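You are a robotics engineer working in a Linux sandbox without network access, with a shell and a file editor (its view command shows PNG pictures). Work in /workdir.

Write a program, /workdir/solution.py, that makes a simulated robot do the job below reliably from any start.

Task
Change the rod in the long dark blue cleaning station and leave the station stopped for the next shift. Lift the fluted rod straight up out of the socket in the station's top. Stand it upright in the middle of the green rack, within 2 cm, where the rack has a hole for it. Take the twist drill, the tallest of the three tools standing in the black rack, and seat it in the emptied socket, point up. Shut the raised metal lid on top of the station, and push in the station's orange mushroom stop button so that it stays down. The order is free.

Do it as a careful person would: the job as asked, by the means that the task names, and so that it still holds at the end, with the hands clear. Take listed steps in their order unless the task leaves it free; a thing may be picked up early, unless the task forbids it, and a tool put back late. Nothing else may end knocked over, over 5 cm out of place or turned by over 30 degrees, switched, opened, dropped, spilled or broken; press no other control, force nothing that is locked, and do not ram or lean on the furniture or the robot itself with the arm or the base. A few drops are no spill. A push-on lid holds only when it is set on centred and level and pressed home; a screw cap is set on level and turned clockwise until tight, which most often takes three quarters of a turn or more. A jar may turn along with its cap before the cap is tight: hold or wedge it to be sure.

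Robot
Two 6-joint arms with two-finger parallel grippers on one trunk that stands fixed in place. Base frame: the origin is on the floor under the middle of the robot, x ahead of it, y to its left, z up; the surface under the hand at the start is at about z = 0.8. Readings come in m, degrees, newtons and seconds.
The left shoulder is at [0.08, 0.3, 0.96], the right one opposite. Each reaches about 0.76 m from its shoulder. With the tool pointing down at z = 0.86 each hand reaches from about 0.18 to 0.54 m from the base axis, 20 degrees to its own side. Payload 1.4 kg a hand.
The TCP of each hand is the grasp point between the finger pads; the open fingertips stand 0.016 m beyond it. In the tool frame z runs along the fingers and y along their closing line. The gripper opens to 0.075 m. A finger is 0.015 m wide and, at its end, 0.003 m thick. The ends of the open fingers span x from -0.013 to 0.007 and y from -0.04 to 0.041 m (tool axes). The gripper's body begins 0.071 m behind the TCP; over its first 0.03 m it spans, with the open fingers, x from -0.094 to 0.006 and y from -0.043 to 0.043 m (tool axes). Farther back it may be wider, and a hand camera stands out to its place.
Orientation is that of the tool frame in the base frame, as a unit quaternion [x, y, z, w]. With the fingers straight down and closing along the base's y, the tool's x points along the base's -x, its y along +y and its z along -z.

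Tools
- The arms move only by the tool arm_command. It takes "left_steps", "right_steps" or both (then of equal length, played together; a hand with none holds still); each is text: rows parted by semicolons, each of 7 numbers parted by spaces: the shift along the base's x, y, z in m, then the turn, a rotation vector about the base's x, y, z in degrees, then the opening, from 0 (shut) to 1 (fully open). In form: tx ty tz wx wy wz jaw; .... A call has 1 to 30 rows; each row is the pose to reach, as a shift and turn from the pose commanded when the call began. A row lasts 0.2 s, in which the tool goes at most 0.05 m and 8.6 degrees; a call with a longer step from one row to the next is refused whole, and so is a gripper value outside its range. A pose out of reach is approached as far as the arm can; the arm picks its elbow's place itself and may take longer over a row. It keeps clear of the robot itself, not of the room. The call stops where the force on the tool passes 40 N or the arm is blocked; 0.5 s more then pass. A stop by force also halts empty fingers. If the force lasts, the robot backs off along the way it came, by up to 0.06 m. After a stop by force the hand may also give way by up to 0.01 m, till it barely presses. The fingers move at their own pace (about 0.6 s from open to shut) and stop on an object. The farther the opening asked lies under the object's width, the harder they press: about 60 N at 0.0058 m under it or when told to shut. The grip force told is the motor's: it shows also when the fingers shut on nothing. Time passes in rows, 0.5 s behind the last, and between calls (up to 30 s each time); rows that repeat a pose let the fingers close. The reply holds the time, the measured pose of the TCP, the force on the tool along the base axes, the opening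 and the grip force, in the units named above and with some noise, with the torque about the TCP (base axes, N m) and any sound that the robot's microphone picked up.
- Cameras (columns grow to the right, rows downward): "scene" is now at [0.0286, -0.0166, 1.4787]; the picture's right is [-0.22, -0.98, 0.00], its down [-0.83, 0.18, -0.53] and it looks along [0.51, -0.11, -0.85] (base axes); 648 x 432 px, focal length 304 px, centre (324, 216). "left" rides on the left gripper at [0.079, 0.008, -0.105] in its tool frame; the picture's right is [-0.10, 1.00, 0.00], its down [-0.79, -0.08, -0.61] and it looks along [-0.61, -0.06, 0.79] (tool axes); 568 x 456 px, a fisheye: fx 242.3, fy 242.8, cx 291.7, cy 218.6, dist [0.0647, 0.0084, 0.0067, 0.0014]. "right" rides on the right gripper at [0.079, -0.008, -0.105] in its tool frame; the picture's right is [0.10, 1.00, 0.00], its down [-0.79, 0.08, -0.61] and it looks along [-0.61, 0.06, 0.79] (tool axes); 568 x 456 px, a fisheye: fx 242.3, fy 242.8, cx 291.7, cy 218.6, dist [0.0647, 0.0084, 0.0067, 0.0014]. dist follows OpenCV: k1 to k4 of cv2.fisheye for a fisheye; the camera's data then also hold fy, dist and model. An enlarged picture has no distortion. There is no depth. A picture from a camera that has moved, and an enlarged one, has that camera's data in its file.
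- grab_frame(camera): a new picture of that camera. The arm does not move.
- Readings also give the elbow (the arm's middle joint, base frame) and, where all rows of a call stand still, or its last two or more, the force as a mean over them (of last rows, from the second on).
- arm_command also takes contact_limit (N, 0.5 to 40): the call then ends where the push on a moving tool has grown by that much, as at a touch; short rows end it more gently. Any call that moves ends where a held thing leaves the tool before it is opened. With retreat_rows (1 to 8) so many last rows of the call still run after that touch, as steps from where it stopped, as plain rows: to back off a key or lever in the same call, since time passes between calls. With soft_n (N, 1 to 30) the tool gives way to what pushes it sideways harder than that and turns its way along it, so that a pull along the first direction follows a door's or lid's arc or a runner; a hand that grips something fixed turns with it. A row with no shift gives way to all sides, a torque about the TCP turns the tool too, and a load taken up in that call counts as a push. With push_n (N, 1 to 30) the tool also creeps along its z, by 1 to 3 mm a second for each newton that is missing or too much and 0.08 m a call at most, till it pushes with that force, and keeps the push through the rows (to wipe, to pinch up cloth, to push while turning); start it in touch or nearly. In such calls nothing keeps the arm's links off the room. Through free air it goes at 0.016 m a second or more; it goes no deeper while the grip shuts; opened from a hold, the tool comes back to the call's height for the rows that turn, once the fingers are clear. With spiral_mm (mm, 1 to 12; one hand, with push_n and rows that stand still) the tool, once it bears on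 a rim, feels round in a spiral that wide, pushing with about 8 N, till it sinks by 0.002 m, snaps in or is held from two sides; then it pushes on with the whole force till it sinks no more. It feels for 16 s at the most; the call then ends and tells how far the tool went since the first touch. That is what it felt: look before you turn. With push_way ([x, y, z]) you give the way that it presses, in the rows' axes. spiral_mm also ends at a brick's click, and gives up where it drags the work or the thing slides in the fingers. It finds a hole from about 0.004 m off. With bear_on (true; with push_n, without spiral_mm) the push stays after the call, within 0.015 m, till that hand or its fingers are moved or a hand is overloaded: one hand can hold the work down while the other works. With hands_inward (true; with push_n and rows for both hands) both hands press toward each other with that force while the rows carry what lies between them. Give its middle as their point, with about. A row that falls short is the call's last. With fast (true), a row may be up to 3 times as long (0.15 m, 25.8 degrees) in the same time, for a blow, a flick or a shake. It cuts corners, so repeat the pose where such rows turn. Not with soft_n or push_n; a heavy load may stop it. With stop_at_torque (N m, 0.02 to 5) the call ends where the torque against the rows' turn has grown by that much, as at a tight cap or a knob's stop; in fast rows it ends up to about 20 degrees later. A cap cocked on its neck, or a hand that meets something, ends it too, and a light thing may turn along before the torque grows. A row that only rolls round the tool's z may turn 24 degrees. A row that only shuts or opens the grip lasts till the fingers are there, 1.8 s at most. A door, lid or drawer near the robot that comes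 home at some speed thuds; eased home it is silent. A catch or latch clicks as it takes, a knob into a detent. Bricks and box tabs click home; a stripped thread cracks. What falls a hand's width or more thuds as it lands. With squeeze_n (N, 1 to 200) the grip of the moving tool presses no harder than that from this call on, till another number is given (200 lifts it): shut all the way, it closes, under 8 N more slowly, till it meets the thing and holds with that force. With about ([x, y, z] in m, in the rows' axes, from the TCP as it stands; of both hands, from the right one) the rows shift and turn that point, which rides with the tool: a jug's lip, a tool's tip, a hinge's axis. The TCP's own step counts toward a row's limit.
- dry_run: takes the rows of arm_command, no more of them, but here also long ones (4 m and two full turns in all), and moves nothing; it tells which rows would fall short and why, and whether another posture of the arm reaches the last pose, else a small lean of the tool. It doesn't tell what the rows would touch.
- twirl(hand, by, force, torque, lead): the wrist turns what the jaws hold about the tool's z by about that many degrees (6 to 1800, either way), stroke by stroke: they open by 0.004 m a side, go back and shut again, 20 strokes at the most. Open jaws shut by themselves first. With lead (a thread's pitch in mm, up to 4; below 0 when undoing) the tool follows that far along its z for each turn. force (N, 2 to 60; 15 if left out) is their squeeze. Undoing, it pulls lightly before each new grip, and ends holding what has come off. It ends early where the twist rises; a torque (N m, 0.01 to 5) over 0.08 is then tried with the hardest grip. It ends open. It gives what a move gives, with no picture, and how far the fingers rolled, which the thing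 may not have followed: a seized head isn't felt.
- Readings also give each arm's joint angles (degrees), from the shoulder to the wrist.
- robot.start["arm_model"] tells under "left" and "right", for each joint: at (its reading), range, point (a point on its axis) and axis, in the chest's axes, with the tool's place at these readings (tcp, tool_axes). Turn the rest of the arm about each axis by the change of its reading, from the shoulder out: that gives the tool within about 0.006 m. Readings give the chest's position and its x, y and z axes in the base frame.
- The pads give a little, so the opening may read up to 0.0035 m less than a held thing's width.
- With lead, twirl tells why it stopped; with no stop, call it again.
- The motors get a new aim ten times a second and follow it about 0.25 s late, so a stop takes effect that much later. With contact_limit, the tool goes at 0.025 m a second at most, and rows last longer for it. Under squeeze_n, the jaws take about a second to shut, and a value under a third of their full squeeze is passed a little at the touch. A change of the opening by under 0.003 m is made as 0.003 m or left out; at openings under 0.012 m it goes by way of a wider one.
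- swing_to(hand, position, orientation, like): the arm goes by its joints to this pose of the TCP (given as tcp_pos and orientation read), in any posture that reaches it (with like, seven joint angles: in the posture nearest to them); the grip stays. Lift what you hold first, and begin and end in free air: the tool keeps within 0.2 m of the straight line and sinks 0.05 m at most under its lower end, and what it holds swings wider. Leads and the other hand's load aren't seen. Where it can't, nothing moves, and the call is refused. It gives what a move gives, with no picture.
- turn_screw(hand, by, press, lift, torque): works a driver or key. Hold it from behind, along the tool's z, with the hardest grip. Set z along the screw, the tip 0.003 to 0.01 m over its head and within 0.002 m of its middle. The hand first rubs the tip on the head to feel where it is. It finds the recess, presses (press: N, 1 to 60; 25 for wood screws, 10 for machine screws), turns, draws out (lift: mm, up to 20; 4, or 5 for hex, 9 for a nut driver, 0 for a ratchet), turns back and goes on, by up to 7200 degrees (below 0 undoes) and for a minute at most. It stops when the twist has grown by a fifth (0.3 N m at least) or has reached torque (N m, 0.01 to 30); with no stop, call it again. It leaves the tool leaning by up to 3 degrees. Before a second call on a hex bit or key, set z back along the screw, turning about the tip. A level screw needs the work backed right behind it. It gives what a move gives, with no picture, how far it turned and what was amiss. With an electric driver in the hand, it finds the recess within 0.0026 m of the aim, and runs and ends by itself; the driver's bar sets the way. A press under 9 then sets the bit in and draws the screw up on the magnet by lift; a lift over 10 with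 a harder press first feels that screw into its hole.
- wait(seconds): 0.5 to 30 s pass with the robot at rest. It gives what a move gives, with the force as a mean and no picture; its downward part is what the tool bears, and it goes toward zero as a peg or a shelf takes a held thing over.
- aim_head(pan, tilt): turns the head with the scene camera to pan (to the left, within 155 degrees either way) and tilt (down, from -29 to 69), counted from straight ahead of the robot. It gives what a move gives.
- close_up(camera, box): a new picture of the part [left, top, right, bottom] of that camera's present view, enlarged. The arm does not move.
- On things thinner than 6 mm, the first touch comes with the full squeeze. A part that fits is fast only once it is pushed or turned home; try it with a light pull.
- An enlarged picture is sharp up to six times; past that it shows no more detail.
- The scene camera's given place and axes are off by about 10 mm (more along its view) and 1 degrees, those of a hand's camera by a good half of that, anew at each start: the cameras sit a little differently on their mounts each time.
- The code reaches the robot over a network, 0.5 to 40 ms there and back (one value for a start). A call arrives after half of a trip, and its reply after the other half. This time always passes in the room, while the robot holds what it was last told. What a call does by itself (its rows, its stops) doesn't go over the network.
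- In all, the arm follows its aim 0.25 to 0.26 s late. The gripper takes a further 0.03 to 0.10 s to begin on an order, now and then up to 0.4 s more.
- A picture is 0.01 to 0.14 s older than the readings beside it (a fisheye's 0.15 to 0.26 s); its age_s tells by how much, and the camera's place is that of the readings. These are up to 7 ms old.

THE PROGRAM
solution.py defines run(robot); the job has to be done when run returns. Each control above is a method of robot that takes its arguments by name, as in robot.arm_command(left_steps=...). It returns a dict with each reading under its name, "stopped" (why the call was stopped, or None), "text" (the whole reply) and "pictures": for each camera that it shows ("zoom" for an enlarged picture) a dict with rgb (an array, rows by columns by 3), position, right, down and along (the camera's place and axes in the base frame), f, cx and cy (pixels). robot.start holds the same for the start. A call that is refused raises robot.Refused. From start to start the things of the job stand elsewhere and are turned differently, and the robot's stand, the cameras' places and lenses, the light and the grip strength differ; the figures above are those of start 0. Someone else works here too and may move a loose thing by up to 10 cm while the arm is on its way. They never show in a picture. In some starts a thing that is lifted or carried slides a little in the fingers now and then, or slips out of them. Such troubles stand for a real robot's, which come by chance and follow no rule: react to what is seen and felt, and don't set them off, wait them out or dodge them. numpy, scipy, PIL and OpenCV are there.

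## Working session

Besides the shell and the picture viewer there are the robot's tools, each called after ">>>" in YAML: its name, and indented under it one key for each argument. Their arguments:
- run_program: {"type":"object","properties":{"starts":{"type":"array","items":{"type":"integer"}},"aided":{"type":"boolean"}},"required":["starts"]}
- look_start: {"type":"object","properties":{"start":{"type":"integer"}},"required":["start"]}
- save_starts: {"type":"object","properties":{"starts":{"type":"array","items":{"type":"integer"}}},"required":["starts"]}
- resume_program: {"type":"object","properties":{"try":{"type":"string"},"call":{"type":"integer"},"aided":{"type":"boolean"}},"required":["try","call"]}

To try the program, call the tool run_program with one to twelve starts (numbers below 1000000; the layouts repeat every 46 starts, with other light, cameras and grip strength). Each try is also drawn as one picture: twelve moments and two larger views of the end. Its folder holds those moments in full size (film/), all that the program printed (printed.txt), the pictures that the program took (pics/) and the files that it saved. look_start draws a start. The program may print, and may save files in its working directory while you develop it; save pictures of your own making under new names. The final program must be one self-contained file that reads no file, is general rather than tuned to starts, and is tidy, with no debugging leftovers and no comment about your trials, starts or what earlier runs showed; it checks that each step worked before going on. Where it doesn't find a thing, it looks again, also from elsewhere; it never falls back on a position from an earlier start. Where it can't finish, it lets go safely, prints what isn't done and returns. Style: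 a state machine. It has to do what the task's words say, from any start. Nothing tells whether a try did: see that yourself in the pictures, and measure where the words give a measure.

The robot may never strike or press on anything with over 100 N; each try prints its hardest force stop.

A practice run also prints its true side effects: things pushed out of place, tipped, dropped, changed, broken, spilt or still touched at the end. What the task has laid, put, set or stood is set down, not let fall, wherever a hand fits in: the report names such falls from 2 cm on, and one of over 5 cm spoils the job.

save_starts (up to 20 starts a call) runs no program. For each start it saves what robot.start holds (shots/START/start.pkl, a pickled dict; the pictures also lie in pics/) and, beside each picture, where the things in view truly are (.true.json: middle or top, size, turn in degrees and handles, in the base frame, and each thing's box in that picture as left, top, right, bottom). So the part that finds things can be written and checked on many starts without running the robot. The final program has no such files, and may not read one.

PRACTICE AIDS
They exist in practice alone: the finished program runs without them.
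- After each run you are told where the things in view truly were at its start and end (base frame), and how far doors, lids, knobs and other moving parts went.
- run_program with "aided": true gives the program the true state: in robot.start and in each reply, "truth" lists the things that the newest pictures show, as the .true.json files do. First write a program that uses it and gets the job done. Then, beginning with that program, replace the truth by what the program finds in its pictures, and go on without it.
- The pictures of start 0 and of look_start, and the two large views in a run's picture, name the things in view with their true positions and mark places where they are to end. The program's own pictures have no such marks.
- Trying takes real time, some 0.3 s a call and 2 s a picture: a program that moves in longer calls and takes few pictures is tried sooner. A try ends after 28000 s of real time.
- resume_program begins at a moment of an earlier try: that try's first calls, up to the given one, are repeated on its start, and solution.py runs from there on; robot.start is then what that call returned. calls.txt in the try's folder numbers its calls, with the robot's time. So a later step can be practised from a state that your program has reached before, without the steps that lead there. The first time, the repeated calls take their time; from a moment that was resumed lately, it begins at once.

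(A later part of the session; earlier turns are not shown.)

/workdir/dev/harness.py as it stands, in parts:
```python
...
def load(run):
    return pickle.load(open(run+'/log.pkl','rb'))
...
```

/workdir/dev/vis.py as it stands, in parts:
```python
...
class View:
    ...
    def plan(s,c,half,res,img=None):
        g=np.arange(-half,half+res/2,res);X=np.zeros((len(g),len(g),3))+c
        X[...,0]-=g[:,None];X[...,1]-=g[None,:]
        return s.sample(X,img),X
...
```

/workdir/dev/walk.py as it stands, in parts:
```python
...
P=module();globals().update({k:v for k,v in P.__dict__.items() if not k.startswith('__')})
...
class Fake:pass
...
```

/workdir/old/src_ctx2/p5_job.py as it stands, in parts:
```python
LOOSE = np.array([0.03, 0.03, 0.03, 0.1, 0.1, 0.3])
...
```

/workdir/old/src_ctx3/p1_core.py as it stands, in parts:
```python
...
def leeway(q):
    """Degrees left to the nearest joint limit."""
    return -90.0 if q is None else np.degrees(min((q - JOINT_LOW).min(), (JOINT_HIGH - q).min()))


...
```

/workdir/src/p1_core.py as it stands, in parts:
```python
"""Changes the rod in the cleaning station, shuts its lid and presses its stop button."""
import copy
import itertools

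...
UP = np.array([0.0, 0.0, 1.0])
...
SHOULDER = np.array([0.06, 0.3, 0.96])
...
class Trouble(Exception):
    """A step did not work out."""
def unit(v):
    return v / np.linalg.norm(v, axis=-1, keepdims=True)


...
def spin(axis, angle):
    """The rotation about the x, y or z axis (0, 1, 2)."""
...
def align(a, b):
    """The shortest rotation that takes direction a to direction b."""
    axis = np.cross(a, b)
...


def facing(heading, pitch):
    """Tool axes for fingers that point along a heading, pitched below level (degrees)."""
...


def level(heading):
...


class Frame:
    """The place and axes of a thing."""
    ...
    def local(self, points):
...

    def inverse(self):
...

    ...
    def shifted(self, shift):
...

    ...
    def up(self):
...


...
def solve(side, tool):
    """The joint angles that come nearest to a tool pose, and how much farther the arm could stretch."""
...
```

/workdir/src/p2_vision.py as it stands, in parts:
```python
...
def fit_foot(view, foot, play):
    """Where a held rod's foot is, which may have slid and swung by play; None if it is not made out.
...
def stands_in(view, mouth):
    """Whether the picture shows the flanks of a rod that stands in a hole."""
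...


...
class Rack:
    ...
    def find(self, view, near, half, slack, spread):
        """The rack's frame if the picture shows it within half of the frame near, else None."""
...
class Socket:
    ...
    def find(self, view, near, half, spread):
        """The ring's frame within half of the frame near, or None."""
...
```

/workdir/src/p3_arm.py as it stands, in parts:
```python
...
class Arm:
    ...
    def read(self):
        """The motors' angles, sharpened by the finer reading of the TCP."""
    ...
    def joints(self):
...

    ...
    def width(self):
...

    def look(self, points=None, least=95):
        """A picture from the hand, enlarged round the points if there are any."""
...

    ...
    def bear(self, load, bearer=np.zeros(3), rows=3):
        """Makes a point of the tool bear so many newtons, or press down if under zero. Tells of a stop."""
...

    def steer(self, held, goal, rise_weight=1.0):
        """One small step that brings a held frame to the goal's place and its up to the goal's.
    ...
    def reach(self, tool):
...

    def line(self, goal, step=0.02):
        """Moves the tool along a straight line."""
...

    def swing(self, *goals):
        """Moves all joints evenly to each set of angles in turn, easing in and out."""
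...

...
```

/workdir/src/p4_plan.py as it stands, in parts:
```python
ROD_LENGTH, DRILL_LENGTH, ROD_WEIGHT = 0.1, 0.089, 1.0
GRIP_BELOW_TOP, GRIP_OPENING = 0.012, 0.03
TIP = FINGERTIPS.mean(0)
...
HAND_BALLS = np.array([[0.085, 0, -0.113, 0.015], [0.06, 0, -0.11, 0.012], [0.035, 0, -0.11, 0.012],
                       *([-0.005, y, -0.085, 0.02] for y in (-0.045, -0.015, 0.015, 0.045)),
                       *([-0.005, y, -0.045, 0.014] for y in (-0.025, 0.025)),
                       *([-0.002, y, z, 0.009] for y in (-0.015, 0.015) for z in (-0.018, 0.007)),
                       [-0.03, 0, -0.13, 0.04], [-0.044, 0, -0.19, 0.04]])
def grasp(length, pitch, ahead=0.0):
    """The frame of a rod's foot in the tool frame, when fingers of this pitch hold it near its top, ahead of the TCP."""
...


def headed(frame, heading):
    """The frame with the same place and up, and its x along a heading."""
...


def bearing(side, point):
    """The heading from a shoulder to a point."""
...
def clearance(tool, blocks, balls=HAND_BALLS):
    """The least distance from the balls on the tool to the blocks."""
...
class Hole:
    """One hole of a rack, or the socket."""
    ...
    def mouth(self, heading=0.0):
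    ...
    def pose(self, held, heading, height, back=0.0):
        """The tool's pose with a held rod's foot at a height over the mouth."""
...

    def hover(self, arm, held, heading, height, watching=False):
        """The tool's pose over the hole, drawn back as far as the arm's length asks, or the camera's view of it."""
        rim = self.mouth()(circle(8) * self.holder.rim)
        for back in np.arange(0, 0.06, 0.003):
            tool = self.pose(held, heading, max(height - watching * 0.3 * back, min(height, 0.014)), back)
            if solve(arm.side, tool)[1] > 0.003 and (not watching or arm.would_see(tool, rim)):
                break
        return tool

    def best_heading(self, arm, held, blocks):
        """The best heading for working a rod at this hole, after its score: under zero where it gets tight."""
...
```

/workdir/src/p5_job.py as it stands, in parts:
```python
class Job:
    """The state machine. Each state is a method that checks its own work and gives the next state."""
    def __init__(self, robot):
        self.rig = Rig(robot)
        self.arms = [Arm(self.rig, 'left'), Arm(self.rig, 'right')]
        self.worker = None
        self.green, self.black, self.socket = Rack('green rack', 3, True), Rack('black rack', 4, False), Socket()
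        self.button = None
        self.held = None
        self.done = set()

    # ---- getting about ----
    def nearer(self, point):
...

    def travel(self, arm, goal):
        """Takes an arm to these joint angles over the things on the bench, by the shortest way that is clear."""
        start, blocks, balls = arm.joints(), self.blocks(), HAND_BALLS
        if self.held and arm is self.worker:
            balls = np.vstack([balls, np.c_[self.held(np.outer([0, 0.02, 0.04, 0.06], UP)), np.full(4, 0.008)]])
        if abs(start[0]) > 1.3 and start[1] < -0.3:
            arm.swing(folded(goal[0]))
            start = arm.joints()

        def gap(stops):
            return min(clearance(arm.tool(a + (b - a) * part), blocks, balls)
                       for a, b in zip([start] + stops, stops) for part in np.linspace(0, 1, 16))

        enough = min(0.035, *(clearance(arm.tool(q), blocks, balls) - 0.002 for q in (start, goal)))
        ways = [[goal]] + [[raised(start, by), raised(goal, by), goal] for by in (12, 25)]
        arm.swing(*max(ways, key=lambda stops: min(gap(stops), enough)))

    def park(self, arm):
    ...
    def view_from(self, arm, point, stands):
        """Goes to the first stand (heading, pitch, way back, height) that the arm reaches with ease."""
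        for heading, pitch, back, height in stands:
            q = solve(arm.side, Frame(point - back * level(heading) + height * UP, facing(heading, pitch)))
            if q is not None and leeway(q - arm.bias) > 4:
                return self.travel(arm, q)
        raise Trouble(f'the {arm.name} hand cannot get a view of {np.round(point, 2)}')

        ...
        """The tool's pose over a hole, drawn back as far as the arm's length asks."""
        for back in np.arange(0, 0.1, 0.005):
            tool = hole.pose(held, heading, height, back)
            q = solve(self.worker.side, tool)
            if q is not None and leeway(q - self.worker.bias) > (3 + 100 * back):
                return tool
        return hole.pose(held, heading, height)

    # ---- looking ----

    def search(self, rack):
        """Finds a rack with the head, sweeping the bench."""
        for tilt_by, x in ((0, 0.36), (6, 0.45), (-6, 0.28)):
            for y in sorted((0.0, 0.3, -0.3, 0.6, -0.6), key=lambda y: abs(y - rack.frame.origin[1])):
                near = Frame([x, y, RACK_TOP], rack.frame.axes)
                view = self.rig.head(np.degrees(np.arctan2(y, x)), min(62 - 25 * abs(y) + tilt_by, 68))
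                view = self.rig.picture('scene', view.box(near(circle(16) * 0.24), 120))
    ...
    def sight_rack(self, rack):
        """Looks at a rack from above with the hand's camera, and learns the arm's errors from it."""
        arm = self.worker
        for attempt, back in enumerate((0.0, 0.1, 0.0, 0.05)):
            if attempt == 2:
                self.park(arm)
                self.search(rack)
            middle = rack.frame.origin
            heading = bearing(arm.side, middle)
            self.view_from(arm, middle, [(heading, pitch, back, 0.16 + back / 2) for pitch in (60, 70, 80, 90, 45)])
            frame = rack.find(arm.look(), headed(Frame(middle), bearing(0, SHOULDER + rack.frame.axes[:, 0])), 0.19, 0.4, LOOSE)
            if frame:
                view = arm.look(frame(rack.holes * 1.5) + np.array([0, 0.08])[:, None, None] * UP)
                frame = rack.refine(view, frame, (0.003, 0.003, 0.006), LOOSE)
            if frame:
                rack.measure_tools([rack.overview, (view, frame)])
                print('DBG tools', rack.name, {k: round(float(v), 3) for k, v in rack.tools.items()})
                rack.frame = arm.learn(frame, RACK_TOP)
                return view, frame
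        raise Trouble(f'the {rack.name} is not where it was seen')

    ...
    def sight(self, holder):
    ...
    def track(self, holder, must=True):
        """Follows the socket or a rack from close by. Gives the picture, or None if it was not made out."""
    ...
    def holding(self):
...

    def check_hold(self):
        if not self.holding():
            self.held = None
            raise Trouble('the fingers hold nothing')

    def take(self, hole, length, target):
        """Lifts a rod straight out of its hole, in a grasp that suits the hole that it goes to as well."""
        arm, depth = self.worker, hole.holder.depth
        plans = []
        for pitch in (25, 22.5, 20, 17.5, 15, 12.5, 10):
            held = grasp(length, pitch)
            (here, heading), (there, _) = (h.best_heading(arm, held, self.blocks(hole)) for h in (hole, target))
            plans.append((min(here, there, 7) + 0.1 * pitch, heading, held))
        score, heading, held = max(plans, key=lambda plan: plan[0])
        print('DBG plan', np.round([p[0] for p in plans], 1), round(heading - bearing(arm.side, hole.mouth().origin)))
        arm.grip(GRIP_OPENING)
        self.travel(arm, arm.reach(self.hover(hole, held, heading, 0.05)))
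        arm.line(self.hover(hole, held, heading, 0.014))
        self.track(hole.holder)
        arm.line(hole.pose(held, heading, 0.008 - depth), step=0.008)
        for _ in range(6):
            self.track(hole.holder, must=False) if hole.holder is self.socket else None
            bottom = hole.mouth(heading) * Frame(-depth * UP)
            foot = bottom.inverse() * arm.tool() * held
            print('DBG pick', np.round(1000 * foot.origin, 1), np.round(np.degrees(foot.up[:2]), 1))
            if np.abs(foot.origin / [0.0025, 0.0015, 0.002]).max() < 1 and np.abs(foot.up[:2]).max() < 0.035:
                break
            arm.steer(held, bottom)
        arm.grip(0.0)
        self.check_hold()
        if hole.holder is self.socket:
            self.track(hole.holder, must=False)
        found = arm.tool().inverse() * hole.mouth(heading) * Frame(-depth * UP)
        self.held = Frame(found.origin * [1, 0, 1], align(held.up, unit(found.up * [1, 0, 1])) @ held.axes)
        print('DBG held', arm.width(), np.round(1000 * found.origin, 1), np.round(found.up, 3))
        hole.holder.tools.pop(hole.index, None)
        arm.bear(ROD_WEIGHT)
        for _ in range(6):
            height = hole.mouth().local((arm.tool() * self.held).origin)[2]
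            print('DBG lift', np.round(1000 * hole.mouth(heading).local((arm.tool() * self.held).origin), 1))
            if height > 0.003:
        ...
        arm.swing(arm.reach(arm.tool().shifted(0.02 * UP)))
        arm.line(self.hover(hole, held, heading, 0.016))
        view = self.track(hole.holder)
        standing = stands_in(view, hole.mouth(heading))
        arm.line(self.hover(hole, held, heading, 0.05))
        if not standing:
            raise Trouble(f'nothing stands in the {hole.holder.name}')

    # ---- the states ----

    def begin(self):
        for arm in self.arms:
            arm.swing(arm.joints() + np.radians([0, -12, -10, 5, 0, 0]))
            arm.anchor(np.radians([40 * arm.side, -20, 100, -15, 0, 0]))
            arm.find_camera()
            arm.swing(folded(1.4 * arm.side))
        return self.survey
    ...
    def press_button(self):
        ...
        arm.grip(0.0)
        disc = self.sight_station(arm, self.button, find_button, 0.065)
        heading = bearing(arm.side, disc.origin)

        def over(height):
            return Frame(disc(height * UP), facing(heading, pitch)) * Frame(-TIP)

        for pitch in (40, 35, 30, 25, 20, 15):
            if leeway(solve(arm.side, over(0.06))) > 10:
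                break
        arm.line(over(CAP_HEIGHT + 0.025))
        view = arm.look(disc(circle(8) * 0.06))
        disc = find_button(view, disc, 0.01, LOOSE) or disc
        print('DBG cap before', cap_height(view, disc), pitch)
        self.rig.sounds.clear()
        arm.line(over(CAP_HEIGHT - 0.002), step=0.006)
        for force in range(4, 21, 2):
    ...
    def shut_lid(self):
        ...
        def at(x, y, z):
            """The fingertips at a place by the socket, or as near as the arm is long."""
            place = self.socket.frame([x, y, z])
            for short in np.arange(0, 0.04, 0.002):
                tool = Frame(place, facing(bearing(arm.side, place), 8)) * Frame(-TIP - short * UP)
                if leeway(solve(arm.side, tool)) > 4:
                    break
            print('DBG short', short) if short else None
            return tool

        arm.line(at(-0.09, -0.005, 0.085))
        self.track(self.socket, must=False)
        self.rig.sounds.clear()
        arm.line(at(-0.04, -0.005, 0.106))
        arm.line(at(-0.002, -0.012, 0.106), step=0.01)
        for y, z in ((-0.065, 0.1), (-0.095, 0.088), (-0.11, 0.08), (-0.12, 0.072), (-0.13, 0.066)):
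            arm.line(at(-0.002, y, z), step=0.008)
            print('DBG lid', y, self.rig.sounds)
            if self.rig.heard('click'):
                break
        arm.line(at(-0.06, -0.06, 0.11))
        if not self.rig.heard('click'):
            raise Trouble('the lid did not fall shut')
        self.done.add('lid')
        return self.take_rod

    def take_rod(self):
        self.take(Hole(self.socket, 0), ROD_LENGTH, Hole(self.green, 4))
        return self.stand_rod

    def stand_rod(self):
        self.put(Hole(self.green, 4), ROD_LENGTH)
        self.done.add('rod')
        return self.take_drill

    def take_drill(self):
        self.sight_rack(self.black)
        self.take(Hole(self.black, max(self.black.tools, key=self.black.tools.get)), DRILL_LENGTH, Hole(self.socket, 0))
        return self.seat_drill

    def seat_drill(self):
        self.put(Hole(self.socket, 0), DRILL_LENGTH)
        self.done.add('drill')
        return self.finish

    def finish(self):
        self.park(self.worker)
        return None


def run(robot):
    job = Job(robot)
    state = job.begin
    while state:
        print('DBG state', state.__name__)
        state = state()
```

```bash
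cd /workdir; python3 - <<'E'
def sub(f,a,b,n=1):
    s=open(f).read();assert s.count(a)>=1,(f,a);s=s.replace(a,b) if n==0 else s.replace(a,b,n);open(f,'w').write(s)
def cut(f,a,b,new):
    s=open(f).read();i=s.index(a);j=s.index(b,i) if b else len(s);open(f,'w').write(s[:i]+new+s[j:])
f='src/p5_job.py'
sub('src/p1_core.py','import copy\n','import collections\nimport copy\n')
sub(f,'''        self.held = None
        self.done = set()
''','''        self.piece, self.held = None, None
        self.done, self.failures = set(), collections.Counter()
''')
sub(f,'''            q = solve(arm.side, Frame(point - back * level(heading) + height * UP, facing(heading, pitch)))
            if q is not None and leeway(q - arm.bias) > 4:
                return self.travel(arm, q)
''','''            tool = Frame(point - back * level(heading) + height * UP, facing(heading, pitch))
            if arm.leeway(tool) > 4:
                return self.travel(arm, arm.reach(tool))
''')
cut(f,'    def hover(self','    # ---- looking','''    def withdraw(self):
        """Lifts each hand that is near something straight off it."""
        for arm in self.arms:
            for _ in range(8):
                if not self.button or clearance(arm.tool(), self.blocks(), self.balls(arm)) > 0.025:
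                    break
                with contextlib.suppress(Trouble):
                    arm.line(self.lifted(arm, 0.015), step=0.004)

    def lifted(self, arm, rise):
        """The tool's pose so much higher, and nearer to the shoulder if the arm's length asks it."""
        tool = arm.tool().shifted(rise * UP)
        short = max(0.002 - solve(arm.side, tool)[1], 0)
        return tool.shifted(-short * level(bearing(arm.side, tool.origin)))

''')
sub('src/p1_core.py','import copy\n','import contextlib\nimport copy\n')
sub(f,'''        start, blocks, balls = arm.joints(), self.blocks(), HAND_BALLS
        if self.held and arm is self.worker:
            balls = np.vstack([balls, np.c_[self.held(np.outer([0, 0.02, 0.04, 0.06], UP)), np.full(4, 0.008)]])
''','''        start, blocks, balls = arm.joints(), self.blocks(), self.balls(arm)
''')
sub(f,'''    def travel(self, arm, goal):''','''    def balls(self, arm):
        """The balls that cover a hand and what it holds."""
        if not self.held or arm is not self.worker:
            return HAND_BALLS
        return np.vstack([HAND_BALLS, np.c_[self.held(np.outer([0, 0.02, 0.04, 0.06], UP)), np.full(4, 0.008)]])

    def travel(self, arm, goal):''')
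sub(f,'''        for attempt, back in enumerate((0.0, 0.1, 0.0, 0.05)):''','''        for attempt, back in enumerate((0.0, 0.1, 0.0, 0.05)):''')
sub(f,'''            frame = rack.find(arm.look(), headed(Frame(middle), bearing(0, SHOULDER + rack.frame.axes[:, 0])), 0.19, 0.4, LOOSE)
''','''            frame = rack.find(arm.look(), rack.frame, 0.19, 0.4, LOOSE)
''')
cut(f,'    def check_hold','    # ---- the states','''    def check_hold(self):
        if not self.holding():
            raise Trouble('the fingers hold nothing')

    def plan_grasp(self, hole):
        """The heading and the grasp for the piece in a hole, such that it can be set into its goal as well."""
        arm, piece, blocks, plans = self.worker, self.piece, self.blocks(hole), []
        for pitch, ahead in [(pitch, 0.0) for pitch in np.arange(25, 9, -2.5)] + [(15, 0.005), (12.5, 0.005)]:
            held = grasp(piece.length, pitch, ahead)
            (here, heading), (there, _) = (h.best_heading(arm, held, blocks) for h in (hole, piece.goal))
            plans.append((min(here, there, 8) + 0.1 * pitch - 600 * ahead, heading, held))
        _, heading, held = max(plans, key=lambda plan: plan[0])
        print('DBG plan', np.round([p[0] for p in plans], 1), round(heading - bearing(arm.side, hole.mouth().origin)))
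        return heading, held

    def take(self, hole):
        """Lifts the piece straight out of a hole."""
        arm, depth = self.worker, hole.holder.depth
        heading, held = self.plan_grasp(hole)
        arm.grip(GRIP_OPENING)
        self.travel(arm, arm.reach(hole.hover(arm, held, heading, 0.05)))
        arm.line(hole.hover(arm, held, heading, 0.014, watching=True))
        self.track(hole.holder)
        arm.line(hole.pose(held, heading, 0.008 - depth), step=0.008)
        for _ in range(6):
            self.track(hole.holder, must=False)
            bottom = hole.mouth(heading) * Frame(-depth * UP)
            foot = bottom.inverse() * arm.tool() * held
            print('DBG pick', np.round(1000 * foot.origin, 1), np.round(np.degrees(foot.up[:2]), 1))
            if np.abs(foot.origin / [0.0025, 0.0015, 0.002]).max() < 1 and np.abs(foot.up[:2]).max() < 0.035:
                break
            arm.steer(held, bottom)
        arm.grip(0.0)
        if not self.holding():
            arm.grip(GRIP_OPENING)
            raise Trouble(f'the fingers missed the {self.piece.name}')
        self.track(hole.holder, must=False)
        found = arm.tool().inverse() * hole.mouth(heading) * Frame(-depth * UP)
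        self.held = Frame(found.origin * [1, 0, 1], align(held.up, unit(found.up * [1, 0, 1])) @ held.axes)
        print('DBG held', arm.width(), np.round(1000 * found.origin, 1), np.round(found.up, 3))
        self.piece.hole = None
        hole.holder.tools.pop(hole.index, None)
        arm.bear(ROD_WEIGHT)
        for _ in range(6):
            height = self.foot(hole, heading).origin[2]
            print('DBG lift', np.round(1000 * self.foot(hole, heading).origin, 1))
            if height > 0.003:
                break
            arm.line(arm.tool().shifted(min(0.008 - height, 0.012) * hole.mouth().up), step=0.004)
        arm.line(hole.hover(arm, self.held, heading, 0.06))
        self.check_hold()

    def foot(self, hole, heading):
        """The frame of the held rod's foot, as seen from a hole's mouth."""
        return hole.mouth(heading).inverse() * self.worker.tool() * self.held

    def measure_held(self, play):
        """Tells from a close picture how the rod now sits in the fingers."""
        arm = self.worker
        foot = arm.tool() * self.held
        view = arm.look(foot([[0, 0, -play - 0.004], [0, 0, play + 0.016]]))
        place = fit_foot(view, foot, play)
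        if place is not None:
            grip = foot(self.held.local(np.zeros(3))[2] * UP)
            self.held = arm.tool().inverse() * Frame(place, align(foot.up, unit(grip - place)) @ foot.axes)
        return place is not None

    def gauge(self, hole, heading):
        """Lowers the held rod to just over a hole, and measures on the way how it has slid in the fingers."""
        arm, play = self.worker, 0.014
        for _ in range(4):
            self.check_hold()
            self.track(hole.holder)
            measured = self.measure_held(play)
            foot = self.foot(hole, heading)
            print('DBG gauge', np.round(1000 * foot.origin, 1), np.round(np.degrees(foot.up[:2]), 1))
            if measured and np.linalg.norm(foot.origin - 0.008 * UP) < 0.006 and np.abs(foot.up[:2]).max() < 0.05:
                return
            play = 0.005 if measured else 0.02
            arm.line(hole.pose(self.held, heading, 0.009), step=0.006)

    def find_mouth(self, hole, heading, aim):
        """Steers the held rod's foot to a place over a hole and down. Tells whether it went in."""
        arm, misses = self.worker, 0
        for step in range(14):
            if step:
                self.check_hold()
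                self.track(hole.holder)
            foot = self.foot(hole, heading)
            height, off = foot.origin[2], np.linalg.norm((foot.origin - aim)[:2])
            print('DBG seek', np.round(1000 * foot.origin, 1), np.round(np.degrees(foot.up[:2]), 1), misses)
            if height < -0.004 or misses >= 3:
                break
            if off > 0.0012:
                goal = np.clip(height - 0.003, 0.0025, 0.006)
            elif height > 0.0045:
                goal = 0.002
            else:
                goal, misses = min(height - 0.004, -0.003), misses + (height < 0.001)
            arm.steer(self.held, hole.mouth(heading) * Frame(aim + goal * UP), 0.5)
        return height < -0.004

    def sink(self, hole, heading):
        """Takes the rod's foot down to the bottom of the hole that it is in."""
        arm, stalls, before = self.worker, 0, np.inf
        while True:
            left = hole.holder.depth + self.foot(hole, heading).origin[2]
            stalls, before = stalls + (left > before - 0.0015), left
            print('DBG seat', np.round(1000 * self.foot(hole, heading).origin, 1))
            if left < 0.002 or stalls > 1:
                break
            arm.line(arm.tool().shifted(-min(left, 0.005) * hole.mouth().up), step=0.004)
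        arm.bear(-2.0)
        left = hole.holder.depth + self.foot(hole, heading).origin[2]
        print('DBG pushed', np.round(1000 * self.foot(hole, heading).origin, 1))
        arm.bear(0.0)
        if left > 0.009:
            raise Trouble(f'the {self.piece.name} does not go down in the {hole.holder.name}')

    def put(self, hole):
        """Sets the held piece down to the bottom of a hole, lets go and lifts the hand off it."""
        arm = self.worker
        self.sight(hole.holder)
        self.check_hold()
        score, heading = hole.best_heading(arm, self.held, self.blocks())
        print('DBG put', round(score, 1), round(heading - bearing(arm.side, hole.mouth().origin)))
        if score < -8:
            raise Trouble(f'the {hole.holder.name} is out of reach')
        arm.bear(ROD_WEIGHT, rows=1)
        self.travel(arm, arm.reach(hole.hover(arm, self.held, heading, 0.065)))
        arm.line(hole.hover(arm, self.held, heading, 0.022, watching=True), step=0.01)
        for beyond in (-0.0004, -0.002, 0.0012):
            self.gauge(hole, heading)
            if self.find_mouth(hole, heading, np.array([beyond, 0, 0])):
                break
            arm.line(arm.tool().shifted(0.008 * UP), step=0.004)
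        else:
            raise Trouble(f'the hole of the {hole.holder.name} was not found')
        self.sink(hole, heading)
        arm.grip(GRIP_OPENING)
        held, self.held, self.piece.hole = self.held, None, hole
        hole.holder.tools[hole.index] = self.piece.length - hole.holder.depth
        arm.swing(arm.reach(self.lifted(arm, 0.02)))
        arm.line(hole.hover(arm, held, heading, 0.014, watching=True))
        standing = stands_in(self.track(hole.holder), hole.mouth(heading))
        arm.line(hole.hover(arm, held, heading, 0.05))
        if not standing:
            self.piece.hole = None
            del hole.holder.tools[hole.index]
            raise Trouble(f'nothing stands in the {hole.holder.name}')

''')
sub(f,"if leeway(solve(arm.side, over(0.06))) > 10:","if arm.leeway(over(0.06)) > 8:")
cut(f,"            place = self.socket.frame([x, y, z])","        arm.line(at(-0.09",'''            place = self.socket.frame([x, y, z])
            tool = Frame(place, facing(bearing(arm.side, place), 8)) * Frame(-TIP)
            return tool * Frame(min(solve(arm.side, tool)[1] - 0.002, 0) * UP)

''')
cut(f,"        self.done.add('lid')",None,'''        self.done.add('lid')
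        return self.choose_rod

    def choose_rod(self):
        self.piece = Piece('rod', ROD_LENGTH, Hole(self.socket, 0), Hole(self.green, 4))
        return self.take_piece

    def choose_drill(self):
        self.sight_rack(self.black)
        tools = self.black.tools
        self.piece = Piece('drill', DRILL_LENGTH, Hole(self.black, max(tools, key=tools.get)), Hole(self.socket, 0))
        return self.take_piece

    def take_piece(self):
        if self.failures['take_piece']:
            self.sight(self.piece.hole.holder)
        self.take(self.piece.hole)
        return self.set_piece

    def set_piece(self):
        self.put(self.piece.goal)
        self.done.add(self.piece.name)
        return self.next_piece

    def next_piece(self):
        self.failures.clear()
        return self.choose_drill if self.piece.name == 'rod' and not self.socket.tools else self.finish

    def finish(self):
        self.park(self.worker)
        return None

    def after_trouble(self, state):
        """The state to go on with: the same once more, or what is left to do without it."""
        self.failures[state.__name__] += 1
        if self.held and not self.holding():
            self.held, self.worker.load = None, 0.0
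        self.withdraw()
        if state in (self.take_piece, self.set_piece):
            if self.held:
                state = self.set_piece
            elif not self.piece.hole:
                return None
            else:
                state = self.take_piece
        if self.failures[state.__name__] < 3:
            return state
        return None


def run(robot):
    job = Job(robot)
    state = job.begin
    while state:
        print('DBG state', state.__name__)
        try:
            state = state()
        except Trouble as trouble:
            print(f'{state.__name__}: {trouble}')
            state = job.after_trouble(state)
''')
open('src/p4_plan.py','a').write('''

class Piece:
    """A rod that has to go into another hole. Its own hole is None while it is held or lies about."""

    def __init__(self, name, length, hole, goal):
        self.name, self.length, self.hole, self.goal = name, length, hole, goal
''')
E
cd dev; cat > feas.py <<'E'
from walk import *
import builtins
P.print=lambda *a:out.append(' '.join(map(str,a)))
def job_for(s,dx=0.0):
    T={}
    for f in glob.glob(f'/workdir/shots/{s}/pics/*.true.json'):
        t=json.load(open(f));t=t['things'] if isinstance(t,dict) else t
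        for x in t:T[x['name']]=x
    r=Fake();r.start=pickle.load(open(f'/workdir/shots/{s}/start.pkl','rb'));j=Job(r)
    c=np.array(T['fluted ball-nose rod']['centre']);j.socket.frame=Frame([c[0]+dx,c[1],STATION_TOP]);j.button=j.socket.frame*Frame(-BUTTON_TO_SOCKET);j.done.add('lid')
    g=T['finished rod rack'];j.green.frame=Frame([*g['centre'][:2],RACK_TOP],spin(2,np.radians(g['yaw'])));j.green.tools={GREEN_MILL:0.046}
    d=np.array(T['carbide drill']['centre']);j.black.frame=Frame([d[0],d[1]+0.019,RACK_TOP]);j.black.tools={5:0.063,2:0.046,8:0.046}
    j.worker=j.nearer(c);j.socket.tools={0:0.08};return j
GREEN_MILL=0
if __name__=='__main__':
  for s in map(int,sys.argv[2:]):
    out=[];j=job_for(s,float(sys.argv[1]));t=time.time()
    j.piece=Piece('rod',ROD_LENGTH,Hole(j.socket,0),Hole(j.green,4));j.plan_grasp(j.piece.hole)
    j.socket.tools={};j.green.tools[4]=0.074
    j.piece=Piece('drill',DRILL_LENGTH,Hole(j.black,5),Hole(j.socket,0));j.plan_grasp(j.piece.hole)
    print(s,out[0][9:],out[1][9:],round(time.time()-t,1))
E
python3 feas.py 0.015 0 1 5 6 7 12 22 25 27 29 41 42
```

```text
0 [-96.5 -96.8  -7.5  -0.7   5.7   6.7   0.6   6.5   4.8] 0 [-96.5 -96.8  -5.1   1.6   2.3  -3.9 -10.    0.7  -5.7] -12 1.9
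1 [-96.5 -96.8  -7.5  -0.7   5.7   5.2  -0.9   6.4   3. ] 0 [-96.5 -96.8  -5.1   1.6   2.3  -3.9 -10.    0.6  -5.8] -18 2.2
5 [-2.1  5.9 10.   9.8  9.5  7.2  1.4  6.5  5.3] 0 [ 1.   8.7 10.   9.   2.7 -3.5 -9.6  1.1 -5.4] 0 2.3
6 [-96.5 -96.8  -7.5  -0.7   5.7   8.    1.9   6.5   5.7] 0 [-96.5 -96.8  -5.1   1.6   2.3  -4.  -10.    0.6  -5.8] -20 1.9
7 [-96.5 -96.8  -7.5  -0.7   5.7   7.    1.    6.5   5. ] 0 [-96.5 -96.8  -5.1   1.6   1.8  -4.3  -9.8   0.   -6.3] -40 2.1
12 [-2.1  5.9 10.   9.8  9.5  6.9  0.9  6.5  5. ] 0 [ 1.   8.7 10.   8.1  2.  -3.8 -9.6  0.2 -5.9] 32 2.4
22 [-2.1  5.9 10.   9.8  9.5  7.2  1.3  6.5  5.2] 0 [  1.    8.7  10.    7.9   1.6  -4.5 -10.5  -0.1  -6.4] 42 2.4
25 [-96.5 -96.8 -97.  -10.3  -4.    1.9   2.   -2.3   3.7] 0 [-96.5 -96.8 -97.   -8.1  -1.8  -3.6  -9.7  -0.1  -5.5] 5 2.2
27 [-96.5 -96.8  -7.5  -0.7   5.7   7.2   1.3   6.5   5.2] 0 [-96.5 -96.8  -5.1   1.6   2.6  -3.6  -9.7   0.9  -5.5] -5 2.1
29 [-96.5 -96.8 -97.  -10.3  -4.    1.9   0.6  -2.3   3.7] 0 [-96.5 -96.8 -97.   -8.1  -1.8  -3.9 -10.   -0.1  -5.8] 22 2.0
41 [-96.5 -96.8  -7.5  -0.7   5.7   7.3   1.6   6.5   5.4] 0 [-96.5 -96.8  -5.1   1.6   2.5  -3.7  -9.8   0.9  -5.6] -5 2.2
42 [-2.1  5.9 10.   9.8  9.3  6.   0.7  6.3  3.4] 0 [  1.    8.7  10.    8.    1.7  -4.3 -10.1   0.   -6.3] 38 2.3
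```

>>> run_program:
  starts: [1,2,12,25,5,27]
  aided: true

```text
start 1: the program ran to its end; ended at 219 s after 169 calls; force stops 0; side effects: none; picture: runs/019_start1/film.png
truly, at the start (base frame, m): fluted ball-nose rod middle [0.742, 0.061, 0.906], turned 0.0 degrees; finished rod rack middle [0.28, 0.128, 0.817], turned 49.0 degrees; carbide drill middle [0.366, -0.119, 0.852], turned 141.0 degrees; station rod socket top [0.742, 0.061, 0.856], turned 0.0 degrees; demagnetiser lid middle [0.764, 0.01, 0.946], turned to 105.0 degrees (shut 0.0, open 105.0); station emergency stop middle [0.696, -0.337, 0.899], slid to 0.0 (shut 0.0, open 0.006); thick end mill middle [0.451, 0.348, 0.81], turned -90.0 degrees; red rod tray middle [0.451, 0.36, 0.808], turned 0.0 degrees; green rod tray middle [0.451, 0.22, 0.808], turned 0.0 degrees; grey rod tray middle [0.535, -0.32, 0.808], turned 0.0 degrees; carbide rod blank middle [0.535, -0.358, 0.809], turned -90.0 degrees; short end mill middle [0.334, 0.131, 0.844], turned 49.0 degrees; short end mill middle [0.404, -0.119, 0.844], turned -125.0 degrees; incoming rod rack middle [0.366, -0.1, 0.817], turned 0.0 degrees; short end mill middle [0.328, -0.081, 0.844], turned 47.0 degrees
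truly, at the end (base frame, m): fluted ball-nose rod middle [0.28, 0.128, 0.858], turned -59.0 degrees; finished rod rack middle [0.28, 0.128, 0.817], turned 49.0 degrees; carbide drill middle [0.743, 0.061, 0.901], turned -166.0 degrees; station rod socket top [0.742, 0.061, 0.856], turned 0.0 degrees; demagnetiser lid middle [0.764, -0.073, 0.874], turned to -0.0 degrees (shut 0.0, open 105.0); station emergency stop middle [0.696, -0.337, 0.893], slid to 0.006 (shut 0.0, open 0.006)
truly, parts that move: demagnetiser lid turns from 0 (shut) to 105 (open) degrees: 105 at the start, -0 to 105 on the way, -0 at the end; station emergency stop slides from 0 (shut) to 6 (open) mm: 0 at the start, 0 to 6 on the way, 6 at the end; station power selector turns from 0 (shut) to 60 (open) degrees: 60 at the start, 60 to 60 on the way, 60 at the end; stop button slides from 0 (shut) to 4 (open) mm: -0 at the start, -0 to -0 on the way, -0 at the end; blow button slides from 0 (shut) to 4 (open) mm: -0 at the start, -0 to -0 on the way, -0 at the end; reset button slides from 0 (shut) to 4 (open) mm: -0 at the start, -0 to -0 on the way, -0 at the end; demag button slides from 0 (shut) to 4 (open) mm: -0 at the start, -0 to -0 on the way, -0 at the end

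start 2: the program ran to its end; ended at 121 s after 81 calls; force stops 1, the hardest at 40 N; side effects: none; picture: runs/019_start2/film.png
truly, at the start (base frame, m): fluted ball-nose rod middle [0.742, 0.061, 0.906], turned 0.0 degrees; finished rod rack middle [0.308, 0.12, 0.817], turned 165.0 degrees; carbide drill middle [0.408, -0.119, 0.852], turned 141.0 degrees; station rod socket top [0.742, 0.061, 0.856], turned 0.0 degrees; demagnetiser lid middle [0.764, 0.01, 0.946], turned to 105.0 degrees (shut 0.0, open 105.0); station emergency stop middle [0.696, -0.337, 0.899], slid to 0.0 (shut 0.0, open 0.006); thick end mill middle [0.493, 0.348, 0.81], turned -90.0 degrees; red rod tray middle [0.493, 0.36, 0.808], turned 0.0 degrees; green rod tray middle [0.493, 0.22, 0.808], turned 0.0 degrees; grey rod tray middle [0.535, -0.32, 0.808], turned 0.0 degrees; carbide rod blank middle [0.535, -0.358, 0.809], turned -90.0 degrees; short end mill middle [0.281, 0.167, 0.844], turned 165.0 degrees; short end mill middle [0.446, -0.119, 0.844], turned -125.0 degrees; incoming rod rack middle [0.408, -0.1, 0.817], turned 0.0 degrees; short end mill middle [0.37, -0.081, 0.844], turned 47.0 degrees
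truly, at the end (base frame, m): fluted ball-nose rod middle [0.742, 0.061, 0.906], turned 0.0 degrees; finished rod rack middle [0.308, 0.12, 0.817], turned 165.0 degrees; carbide drill middle [0.408, -0.119, 0.852], turned 141.0 degrees; station rod socket top [0.742, 0.061, 0.856], turned 0.0 degrees; demagnetiser lid middle [0.764, -0.073, 0.874], turned to -0.0 degrees (shut 0.0, open 105.0); station emergency stop middle [0.696, -0.337, 0.893], slid to 0.006 (shut 0.0, open 0.006); green rod tray middle [0.493, 0.22, 0.808], turned 0.0 degrees; steel setting block middle [1.018, 0.032, 0.811], turned 0.0 degrees; short end mill middle [0.446, -0.119, 0.844], turned -125.0 degrees; incoming rod rack middle [0.408, -0.1, 0.817], turned 0.0 degrees; thick end mill middle [0.493, 0.348, 0.81], turned -90.0 degrees; short end mill middle [0.37, -0.081, 0.844], turned 47.0 degrees; red rod tray middle [0.493, 0.36, 0.808], turned 0.0 degrees
truly, parts that move: demagnetiser lid turns from 0 (shut) to 105 (open) degrees: 105 at the start, -0 to 105 on the way, -0 at the end; station emergency stop slides from 0 (shut) to 6 (open) mm: 0 at the start, 0 to 6 on the way, 6 at the end; station power selector turns from 0 (shut) to 60 (open) degrees: 60 at the start, 60 to 60 on the way, 60 at the end; stop button slides from 0 (shut) to 4 (open) mm: -0 at the start, -0 to -0 on the way, -0 at the end; blow button slides from 0 (shut) to 4 (open) mm: -0 at the start, -0 to -0 on the way, -0 at the end; reset button slides from 0 (shut) to 4 (open) mm: -0 at the start, -0 to -0 on the way, -0 at the end; demag button slides from 0 (shut) to 4 (open) mm: -0 at the start, -0 to -0 on the way, -0 at the end
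take_piece: the socket was lost from view
take_piece: the socket was lost from view
take_piece: the socket was lost from view

start 12: the program ran to its end; ended at 192 s after 161 calls; force stops 0; side effects: none; picture: runs/019_start12/film.png
truly, at the start (base frame, m): fluted ball-nose rod middle [0.742, -0.139, 0.906], turned 0.0 degrees; finished rod rack middle [0.274, -0.101, 0.817], turned 97.0 degrees; carbide drill middle [0.371, -0.313, 0.852], turned 143.0 degrees; station rod socket top [0.742, -0.139, 0.856], turned 0.0 degrees; demagnetiser lid middle [0.764, -0.19, 0.946], turned to 105.0 degrees (shut 0.0, open 105.0); station emergency stop middle [0.696, -0.537, 0.899], slid to 0.0 (shut 0.0, open 0.006); short end mill middle [0.409, -0.312, 0.844], turned -124.0 degrees; incoming rod rack middle [0.37, -0.294, 0.817], turned 2.0 degrees; short end mill middle [0.332, -0.277, 0.844], turned 49.0 degrees; red rod tray middle [0.455, 0.16, 0.808], turned 0.0 degrees; thick end mill middle [0.455, 0.148, 0.81], turned -90.0 degrees; grey rod tray middle [0.535, -0.52, 0.808], turned 0.0 degrees; short end mill middle [0.307, -0.059, 0.844], turned 97.0 degrees; green rod tray middle [0.455, 0.02, 0.808], turned 0.0 degrees; carbide rod blank middle [0.535, -0.558, 0.809], turned -90.0 degrees
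truly, at the end (base frame, m): fluted ball-nose rod middle [0.274, -0.101, 0.858], turned 66.0 degrees; finished rod rack middle [0.274, -0.101, 0.817], turned 97.0 degrees; carbide drill middle [0.742, -0.139, 0.901], turned 121.0 degrees; station rod socket top [0.742, -0.139, 0.856], turned 0.0 degrees; demagnetiser lid middle [0.764, -0.273, 0.874], turned to -0.0 degrees (shut 0.0, open 105.0); station emergency stop middle [0.696, -0.537, 0.893], slid to 0.006 (shut 0.0, open 0.006); short end mill middle [0.332, -0.277, 0.844], turned 49.0 degrees; incoming rod rack middle [0.37, -0.294, 0.817], turned 2.0 degrees; short end mill middle [0.409, -0.312, 0.844], turned -124.0 degrees
truly, parts that move: demagnetiser lid turns from 0 (shut) to 105 (open) degrees: 105 at the start, -0 to 105 on the way, -0 at the end; station emergency stop slides from 0 (shut) to 6 (open) mm: 0 at the start, 0 to 6 on the way, 6 at the end; station power selector turns from 0 (shut) to 60 (open) degrees: 60 at the start, 60 to 60 on the way, 60 at the end; stop button slides from 0 (shut) to 4 (open) mm: -0 at the start, -0 to -0 on the way, -0 at the end; blow button slides from 0 (shut) to 4 (open) mm: -0 at the start, -0 to -0 on the way, -0 at the end; reset button slides from 0 (shut) to 4 (open) mm: -0 at the start, -0 to -0 on the way, -0 at the end; demag button slides from 0 (shut) to 4 (open) mm: -0 at the start, -0 to -0 on the way, -0 at the end; gauge lifting lever slides from 0 (shut) to 22 (open) mm: -0 at the start, -0 to -0 on the way, -0 at the end

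start 25: the program ran to its end; ended at 203 s after 152 calls; force stops 0; side effects: drill is still touched; picture: runs/019_start25/film.png
truly, at the start (base frame, m): fluted ball-nose rod middle [0.792, 0.311, 0.906], turned 0.0 degrees; finished rod rack middle [0.461, 0.315, 0.817], turned 18.0 degrees; carbide drill middle [0.433, 0.131, 0.852], turned 141.0 degrees; station rod socket top [0.792, 0.311, 0.856], turned 0.0 degrees; demagnetiser lid middle [0.814, 0.26, 0.946], turned to 105.0 degrees (shut 0.0, open 105.0); station emergency stop middle [0.746, -0.087, 0.899], slid to 0.0 (shut 0.0, open 0.006); short end mill middle [0.509, 0.291, 0.844], turned 18.0 degrees; short end mill middle [0.395, 0.169, 0.844], turned 47.0 degrees; incoming rod rack middle [0.433, 0.15, 0.817], turned 0.0 degrees; short end mill middle [0.471, 0.131, 0.844], turned -125.0 degrees; green rod tray middle [0.518, 0.47, 0.808], turned 0.0 degrees; carbide rod blank middle [0.585, -0.108, 0.809], turned -90.0 degrees; grey rod tray middle [0.585, -0.07, 0.808], turned 0.0 degrees; thick end mill middle [0.518, 0.598, 0.81], turned -90.0 degrees; red rod tray middle [0.518, 0.61, 0.808], turned 0.0 degrees; tube cap middle [0.55, -0.615, 0.901], turned 0.0 degrees
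truly, at the end (base frame, m): fluted ball-nose rod middle [0.46, 0.315, 0.858], turned 1.0 degrees; finished rod rack middle [0.461, 0.315, 0.817], turned 18.0 degrees; carbide drill middle [0.674, 0.336, 1.002], turned 82.0 degrees; station rod socket top [0.792, 0.311, 0.856], turned 0.0 degrees; demagnetiser lid middle [0.814, 0.177, 0.874], turned to -0.0 degrees (shut 0.0, open 105.0); station emergency stop middle [0.746, -0.087, 0.893], slid to 0.006 (shut 0.0, open 0.006); short end mill middle [0.509, 0.291, 0.844], turned 18.0 degrees; green rod tray middle [0.518, 0.47, 0.808], turned 0.0 degrees; short end mill middle [0.471, 0.131, 0.844], turned -125.0 degrees; incoming rod rack middle [0.433, 0.15, 0.817], turned 0.0 degrees; short end mill middle [0.395, 0.169, 0.844], turned 47.0 degrees; steel setting block middle [1.068, 0.282, 0.811], turned 0.0 degrees; tube cap middle [0.55, -0.615, 0.901], turned 0.0 degrees
truly, parts that move: demagnetiser lid turns from 0 (shut) to 105 (open) degrees: 105 at the start, -0 to 105 on the way, -0 at the end; station emergency stop slides from 0 (shut) to 6 (open) mm: 0 at the start, 0 to 6 on the way, 6 at the end; gauge lifting lever slides from 0 (shut) to 22 (open) mm: -0 at the start, -0 to -0 on the way, -0 at the end; station power selector turns from 0 (shut) to 60 (open) degrees: 60 at the start, 60 to 60 on the way, 60 at the end; blow button slides from 0 (shut) to 4 (open) mm: -0 at the start, -0 to -0 on the way, -0 at the end; stop button slides from 0 (shut) to 4 (open) mm: -0 at the start, -0 to -0 on the way, -0 at the end; demag button slides from 0 (shut) to 4 (open) mm: -0 at the start, -0 to -0 on the way, -0 at the end; reset button slides from 0 (shut) to 4 (open) mm: -0 at the start,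 -0 to -0 on the way, -0 at the end
set_piece: a part of the station is not where it was expected
set_piece: a part of the station is not where it was expected
set_piece: a part of the station is not where it was expected

start 5: the program ran to its end; ended at 234 s after 238 calls; force stops 0; side effects: none; picture: runs/019_start5/film.png
truly, at the start (base frame, m): fluted ball-nose rod middle [0.742, 0.461, 0.906], turned 0.0 degrees; finished rod rack middle [0.339, 0.482, 0.817], turned -78.0 degrees; carbide drill middle [0.45, 0.245, 0.852], turned 141.0 degrees; demagnetiser lid middle [0.764, 0.41, 0.946], turned to 105.0 degrees (shut 0.0, open 105.0); station emergency stop middle [0.696, 0.063, 0.899], slid to 0.0 (shut 0.0, open 0.006); short end mill middle [0.412, 0.283, 0.844], turned 47.0 degrees; incoming rod rack middle [0.45, 0.264, 0.817], turned 0.0 degrees; short end mill middle [0.488, 0.245, 0.844], turned -125.0 degrees; short end mill middle [0.31, 0.437, 0.844], turned -78.0 degrees; tube cap middle [0.5, -0.465, 0.901], turned 0.0 degrees; packing tube middle [0.5, -0.465, 0.85], turned 0.0 degrees; tube cap middle [0.55, -0.465, 0.901], turned 0.0 degrees; packing tube middle [0.55, -0.465, 0.85], turned 0.0 degrees; tube stand middle [0.55, -0.465, 0.82], turned 0.0 degrees; tube cap middle [0.6, -0.465, 0.901], turned 0.0 degrees; packing tube middle [0.6, -0.465, 0.85], turned 0.0 degrees
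truly, at the end (base frame, m): fluted ball-nose rod middle [0.34, 0.482, 0.858], turned -37.0 degrees; finished rod rack middle [0.339, 0.482, 0.817], turned -78.0 degrees; carbide drill middle [0.742, 0.461, 0.901], turned 118.0 degrees; station rod socket top [0.742, 0.461, 0.856], turned 0.0 degrees; demagnetiser lid middle [0.764, 0.327, 0.874], turned to -0.0 degrees (shut 0.0, open 105.0); station emergency stop middle [0.696, 0.063, 0.893], slid to 0.006 (shut 0.0, open 0.006); short end mill middle [0.31, 0.437, 0.844], turned -78.0 degrees; packing tube middle [0.5, -0.465, 0.85], turned 0.0 degrees
truly, parts that move: demagnetiser lid turns from 0 (shut) to 105 (open) degrees: 105 at the start, -0 to 105 on the way, -0 at the end; station emergency stop slides from 0 (shut) to 6 (open) mm: 0 at the start, 0 to 6 on the way, 6 at the end; gauge lifting lever slides from 0 (shut) to 22 (open) mm: -0 at the start, -0 to -0 on the way, -0 at the end; station power selector turns from 0 (shut) to 60 (open) degrees: 60 at the start, 60 to 60 on the way, 60 at the end; stop button slides from 0 (shut) to 4 (open) mm: -0 at the start, -0 to -0 on the way, -0 at the end; blow button slides from 0 (shut) to 4 (open) mm: -0 at the start, -0 to -0 on the way, -0 at the end; reset button slides from 0 (shut) to 4 (open) mm: -0 at the start, -0 to -0 on the way, -0 at the end; demag button slides from 0 (shut) to 4 (open) mm: -0 at the start, -0 to -0 on the way, -0 at the end

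start 27: the program ran to its end; ended at 199 s after 155 calls; force stops 0; side effects: drill is still touched; picture: runs/019_start27/film.png
truly, at the start (base frame, m): fluted ball-nose rod middle [0.742, 0.061, 0.906], turned 0.0 degrees; finished rod rack middle [0.29, 0.073, 0.817], turned -78.0 degrees; carbide drill middle [0.259, -0.119, 0.852], turned 141.0 degrees; station rod socket top [0.742, 0.061, 0.856], turned 0.0 degrees; demagnetiser lid middle [0.764, 0.01, 0.946], turned to 105.0 degrees (shut 0.0, open 105.0); station emergency stop middle [0.696, -0.337, 0.899], slid to 0.0 (shut 0.0, open 0.006); thick end mill middle [0.344, 0.348, 0.81], turned -90.0 degrees; red rod tray middle [0.344, 0.36, 0.808], turned 0.0 degrees; green rod tray middle [0.344, 0.22, 0.808], turned 0.0 degrees; grey rod tray middle [0.535, -0.32, 0.808], turned 0.0 degrees; carbide rod blank middle [0.535, -0.358, 0.809], turned -90.0 degrees; short end mill middle [0.297, -0.119, 0.844], turned -125.0 degrees; incoming rod rack middle [0.259, -0.1, 0.817], turned 0.0 degrees; short end mill middle [0.221, -0.081, 0.844], turned 47.0 degrees; short end mill middle [0.261, 0.028, 0.844], turned -78.0 degrees
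truly, at the end (base frame, m): fluted ball-nose rod middle [0.29, 0.073, 0.858], turned -62.0 degrees; finished rod rack middle [0.29, 0.073, 0.817], turned -78.0 degrees; carbide drill middle [0.64, 0.127, 1.007], turned -177.0 degrees; station rod socket top [0.742, 0.061, 0.856], turned 0.0 degrees; demagnetiser lid middle [0.764, -0.073, 0.874], turned to -0.0 degrees (shut 0.0, open 105.0); station emergency stop middle [0.696, -0.337, 0.893], slid to 0.006 (shut 0.0, open 0.006); green rod tray middle [0.344, 0.22, 0.808], turned 0.0 degrees; steel setting block middle [1.018, 0.032, 0.811], turned 0.0 degrees; short end mill middle [0.261, 0.028, 0.844], turned -78.0 degrees; thick end mill middle [0.344, 0.348, 0.81], turned -90.0 degrees
truly, parts that move: demagnetiser lid turns from 0 (shut) to 105 (open) degrees: 105 at the start, -0 to 105 on the way, -0 at the end; station emergency stop slides from 0 (shut) to 6 (open) mm: 0 at the start, 0 to 6 on the way, 6 at the end; station power selector turns from 0 (shut) to 60 (open) degrees: 60 at the start, 60 to 60 on the way, 60 at the end; stop button slides from 0 (shut) to 4 (open) mm: -0 at the start, -0 to -0 on the way, -0 at the end; blow button slides from 0 (shut) to 4 (open) mm: -0 at the start, -0 to -0 on the way, -0 at the end; reset button slides from 0 (shut) to 4 (open) mm: -0 at the start, -0 to -0 on the way, -0 at the end; demag button slides from 0 (shut) to 4 (open) mm: -0 at the start, -0 to -0 on the way, -0 at the end
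set_piece: the left arm cannot reach [0.749 0.071 0.964]
set_piece: the socket is out of reach
set_piece: the socket is out of reach
```

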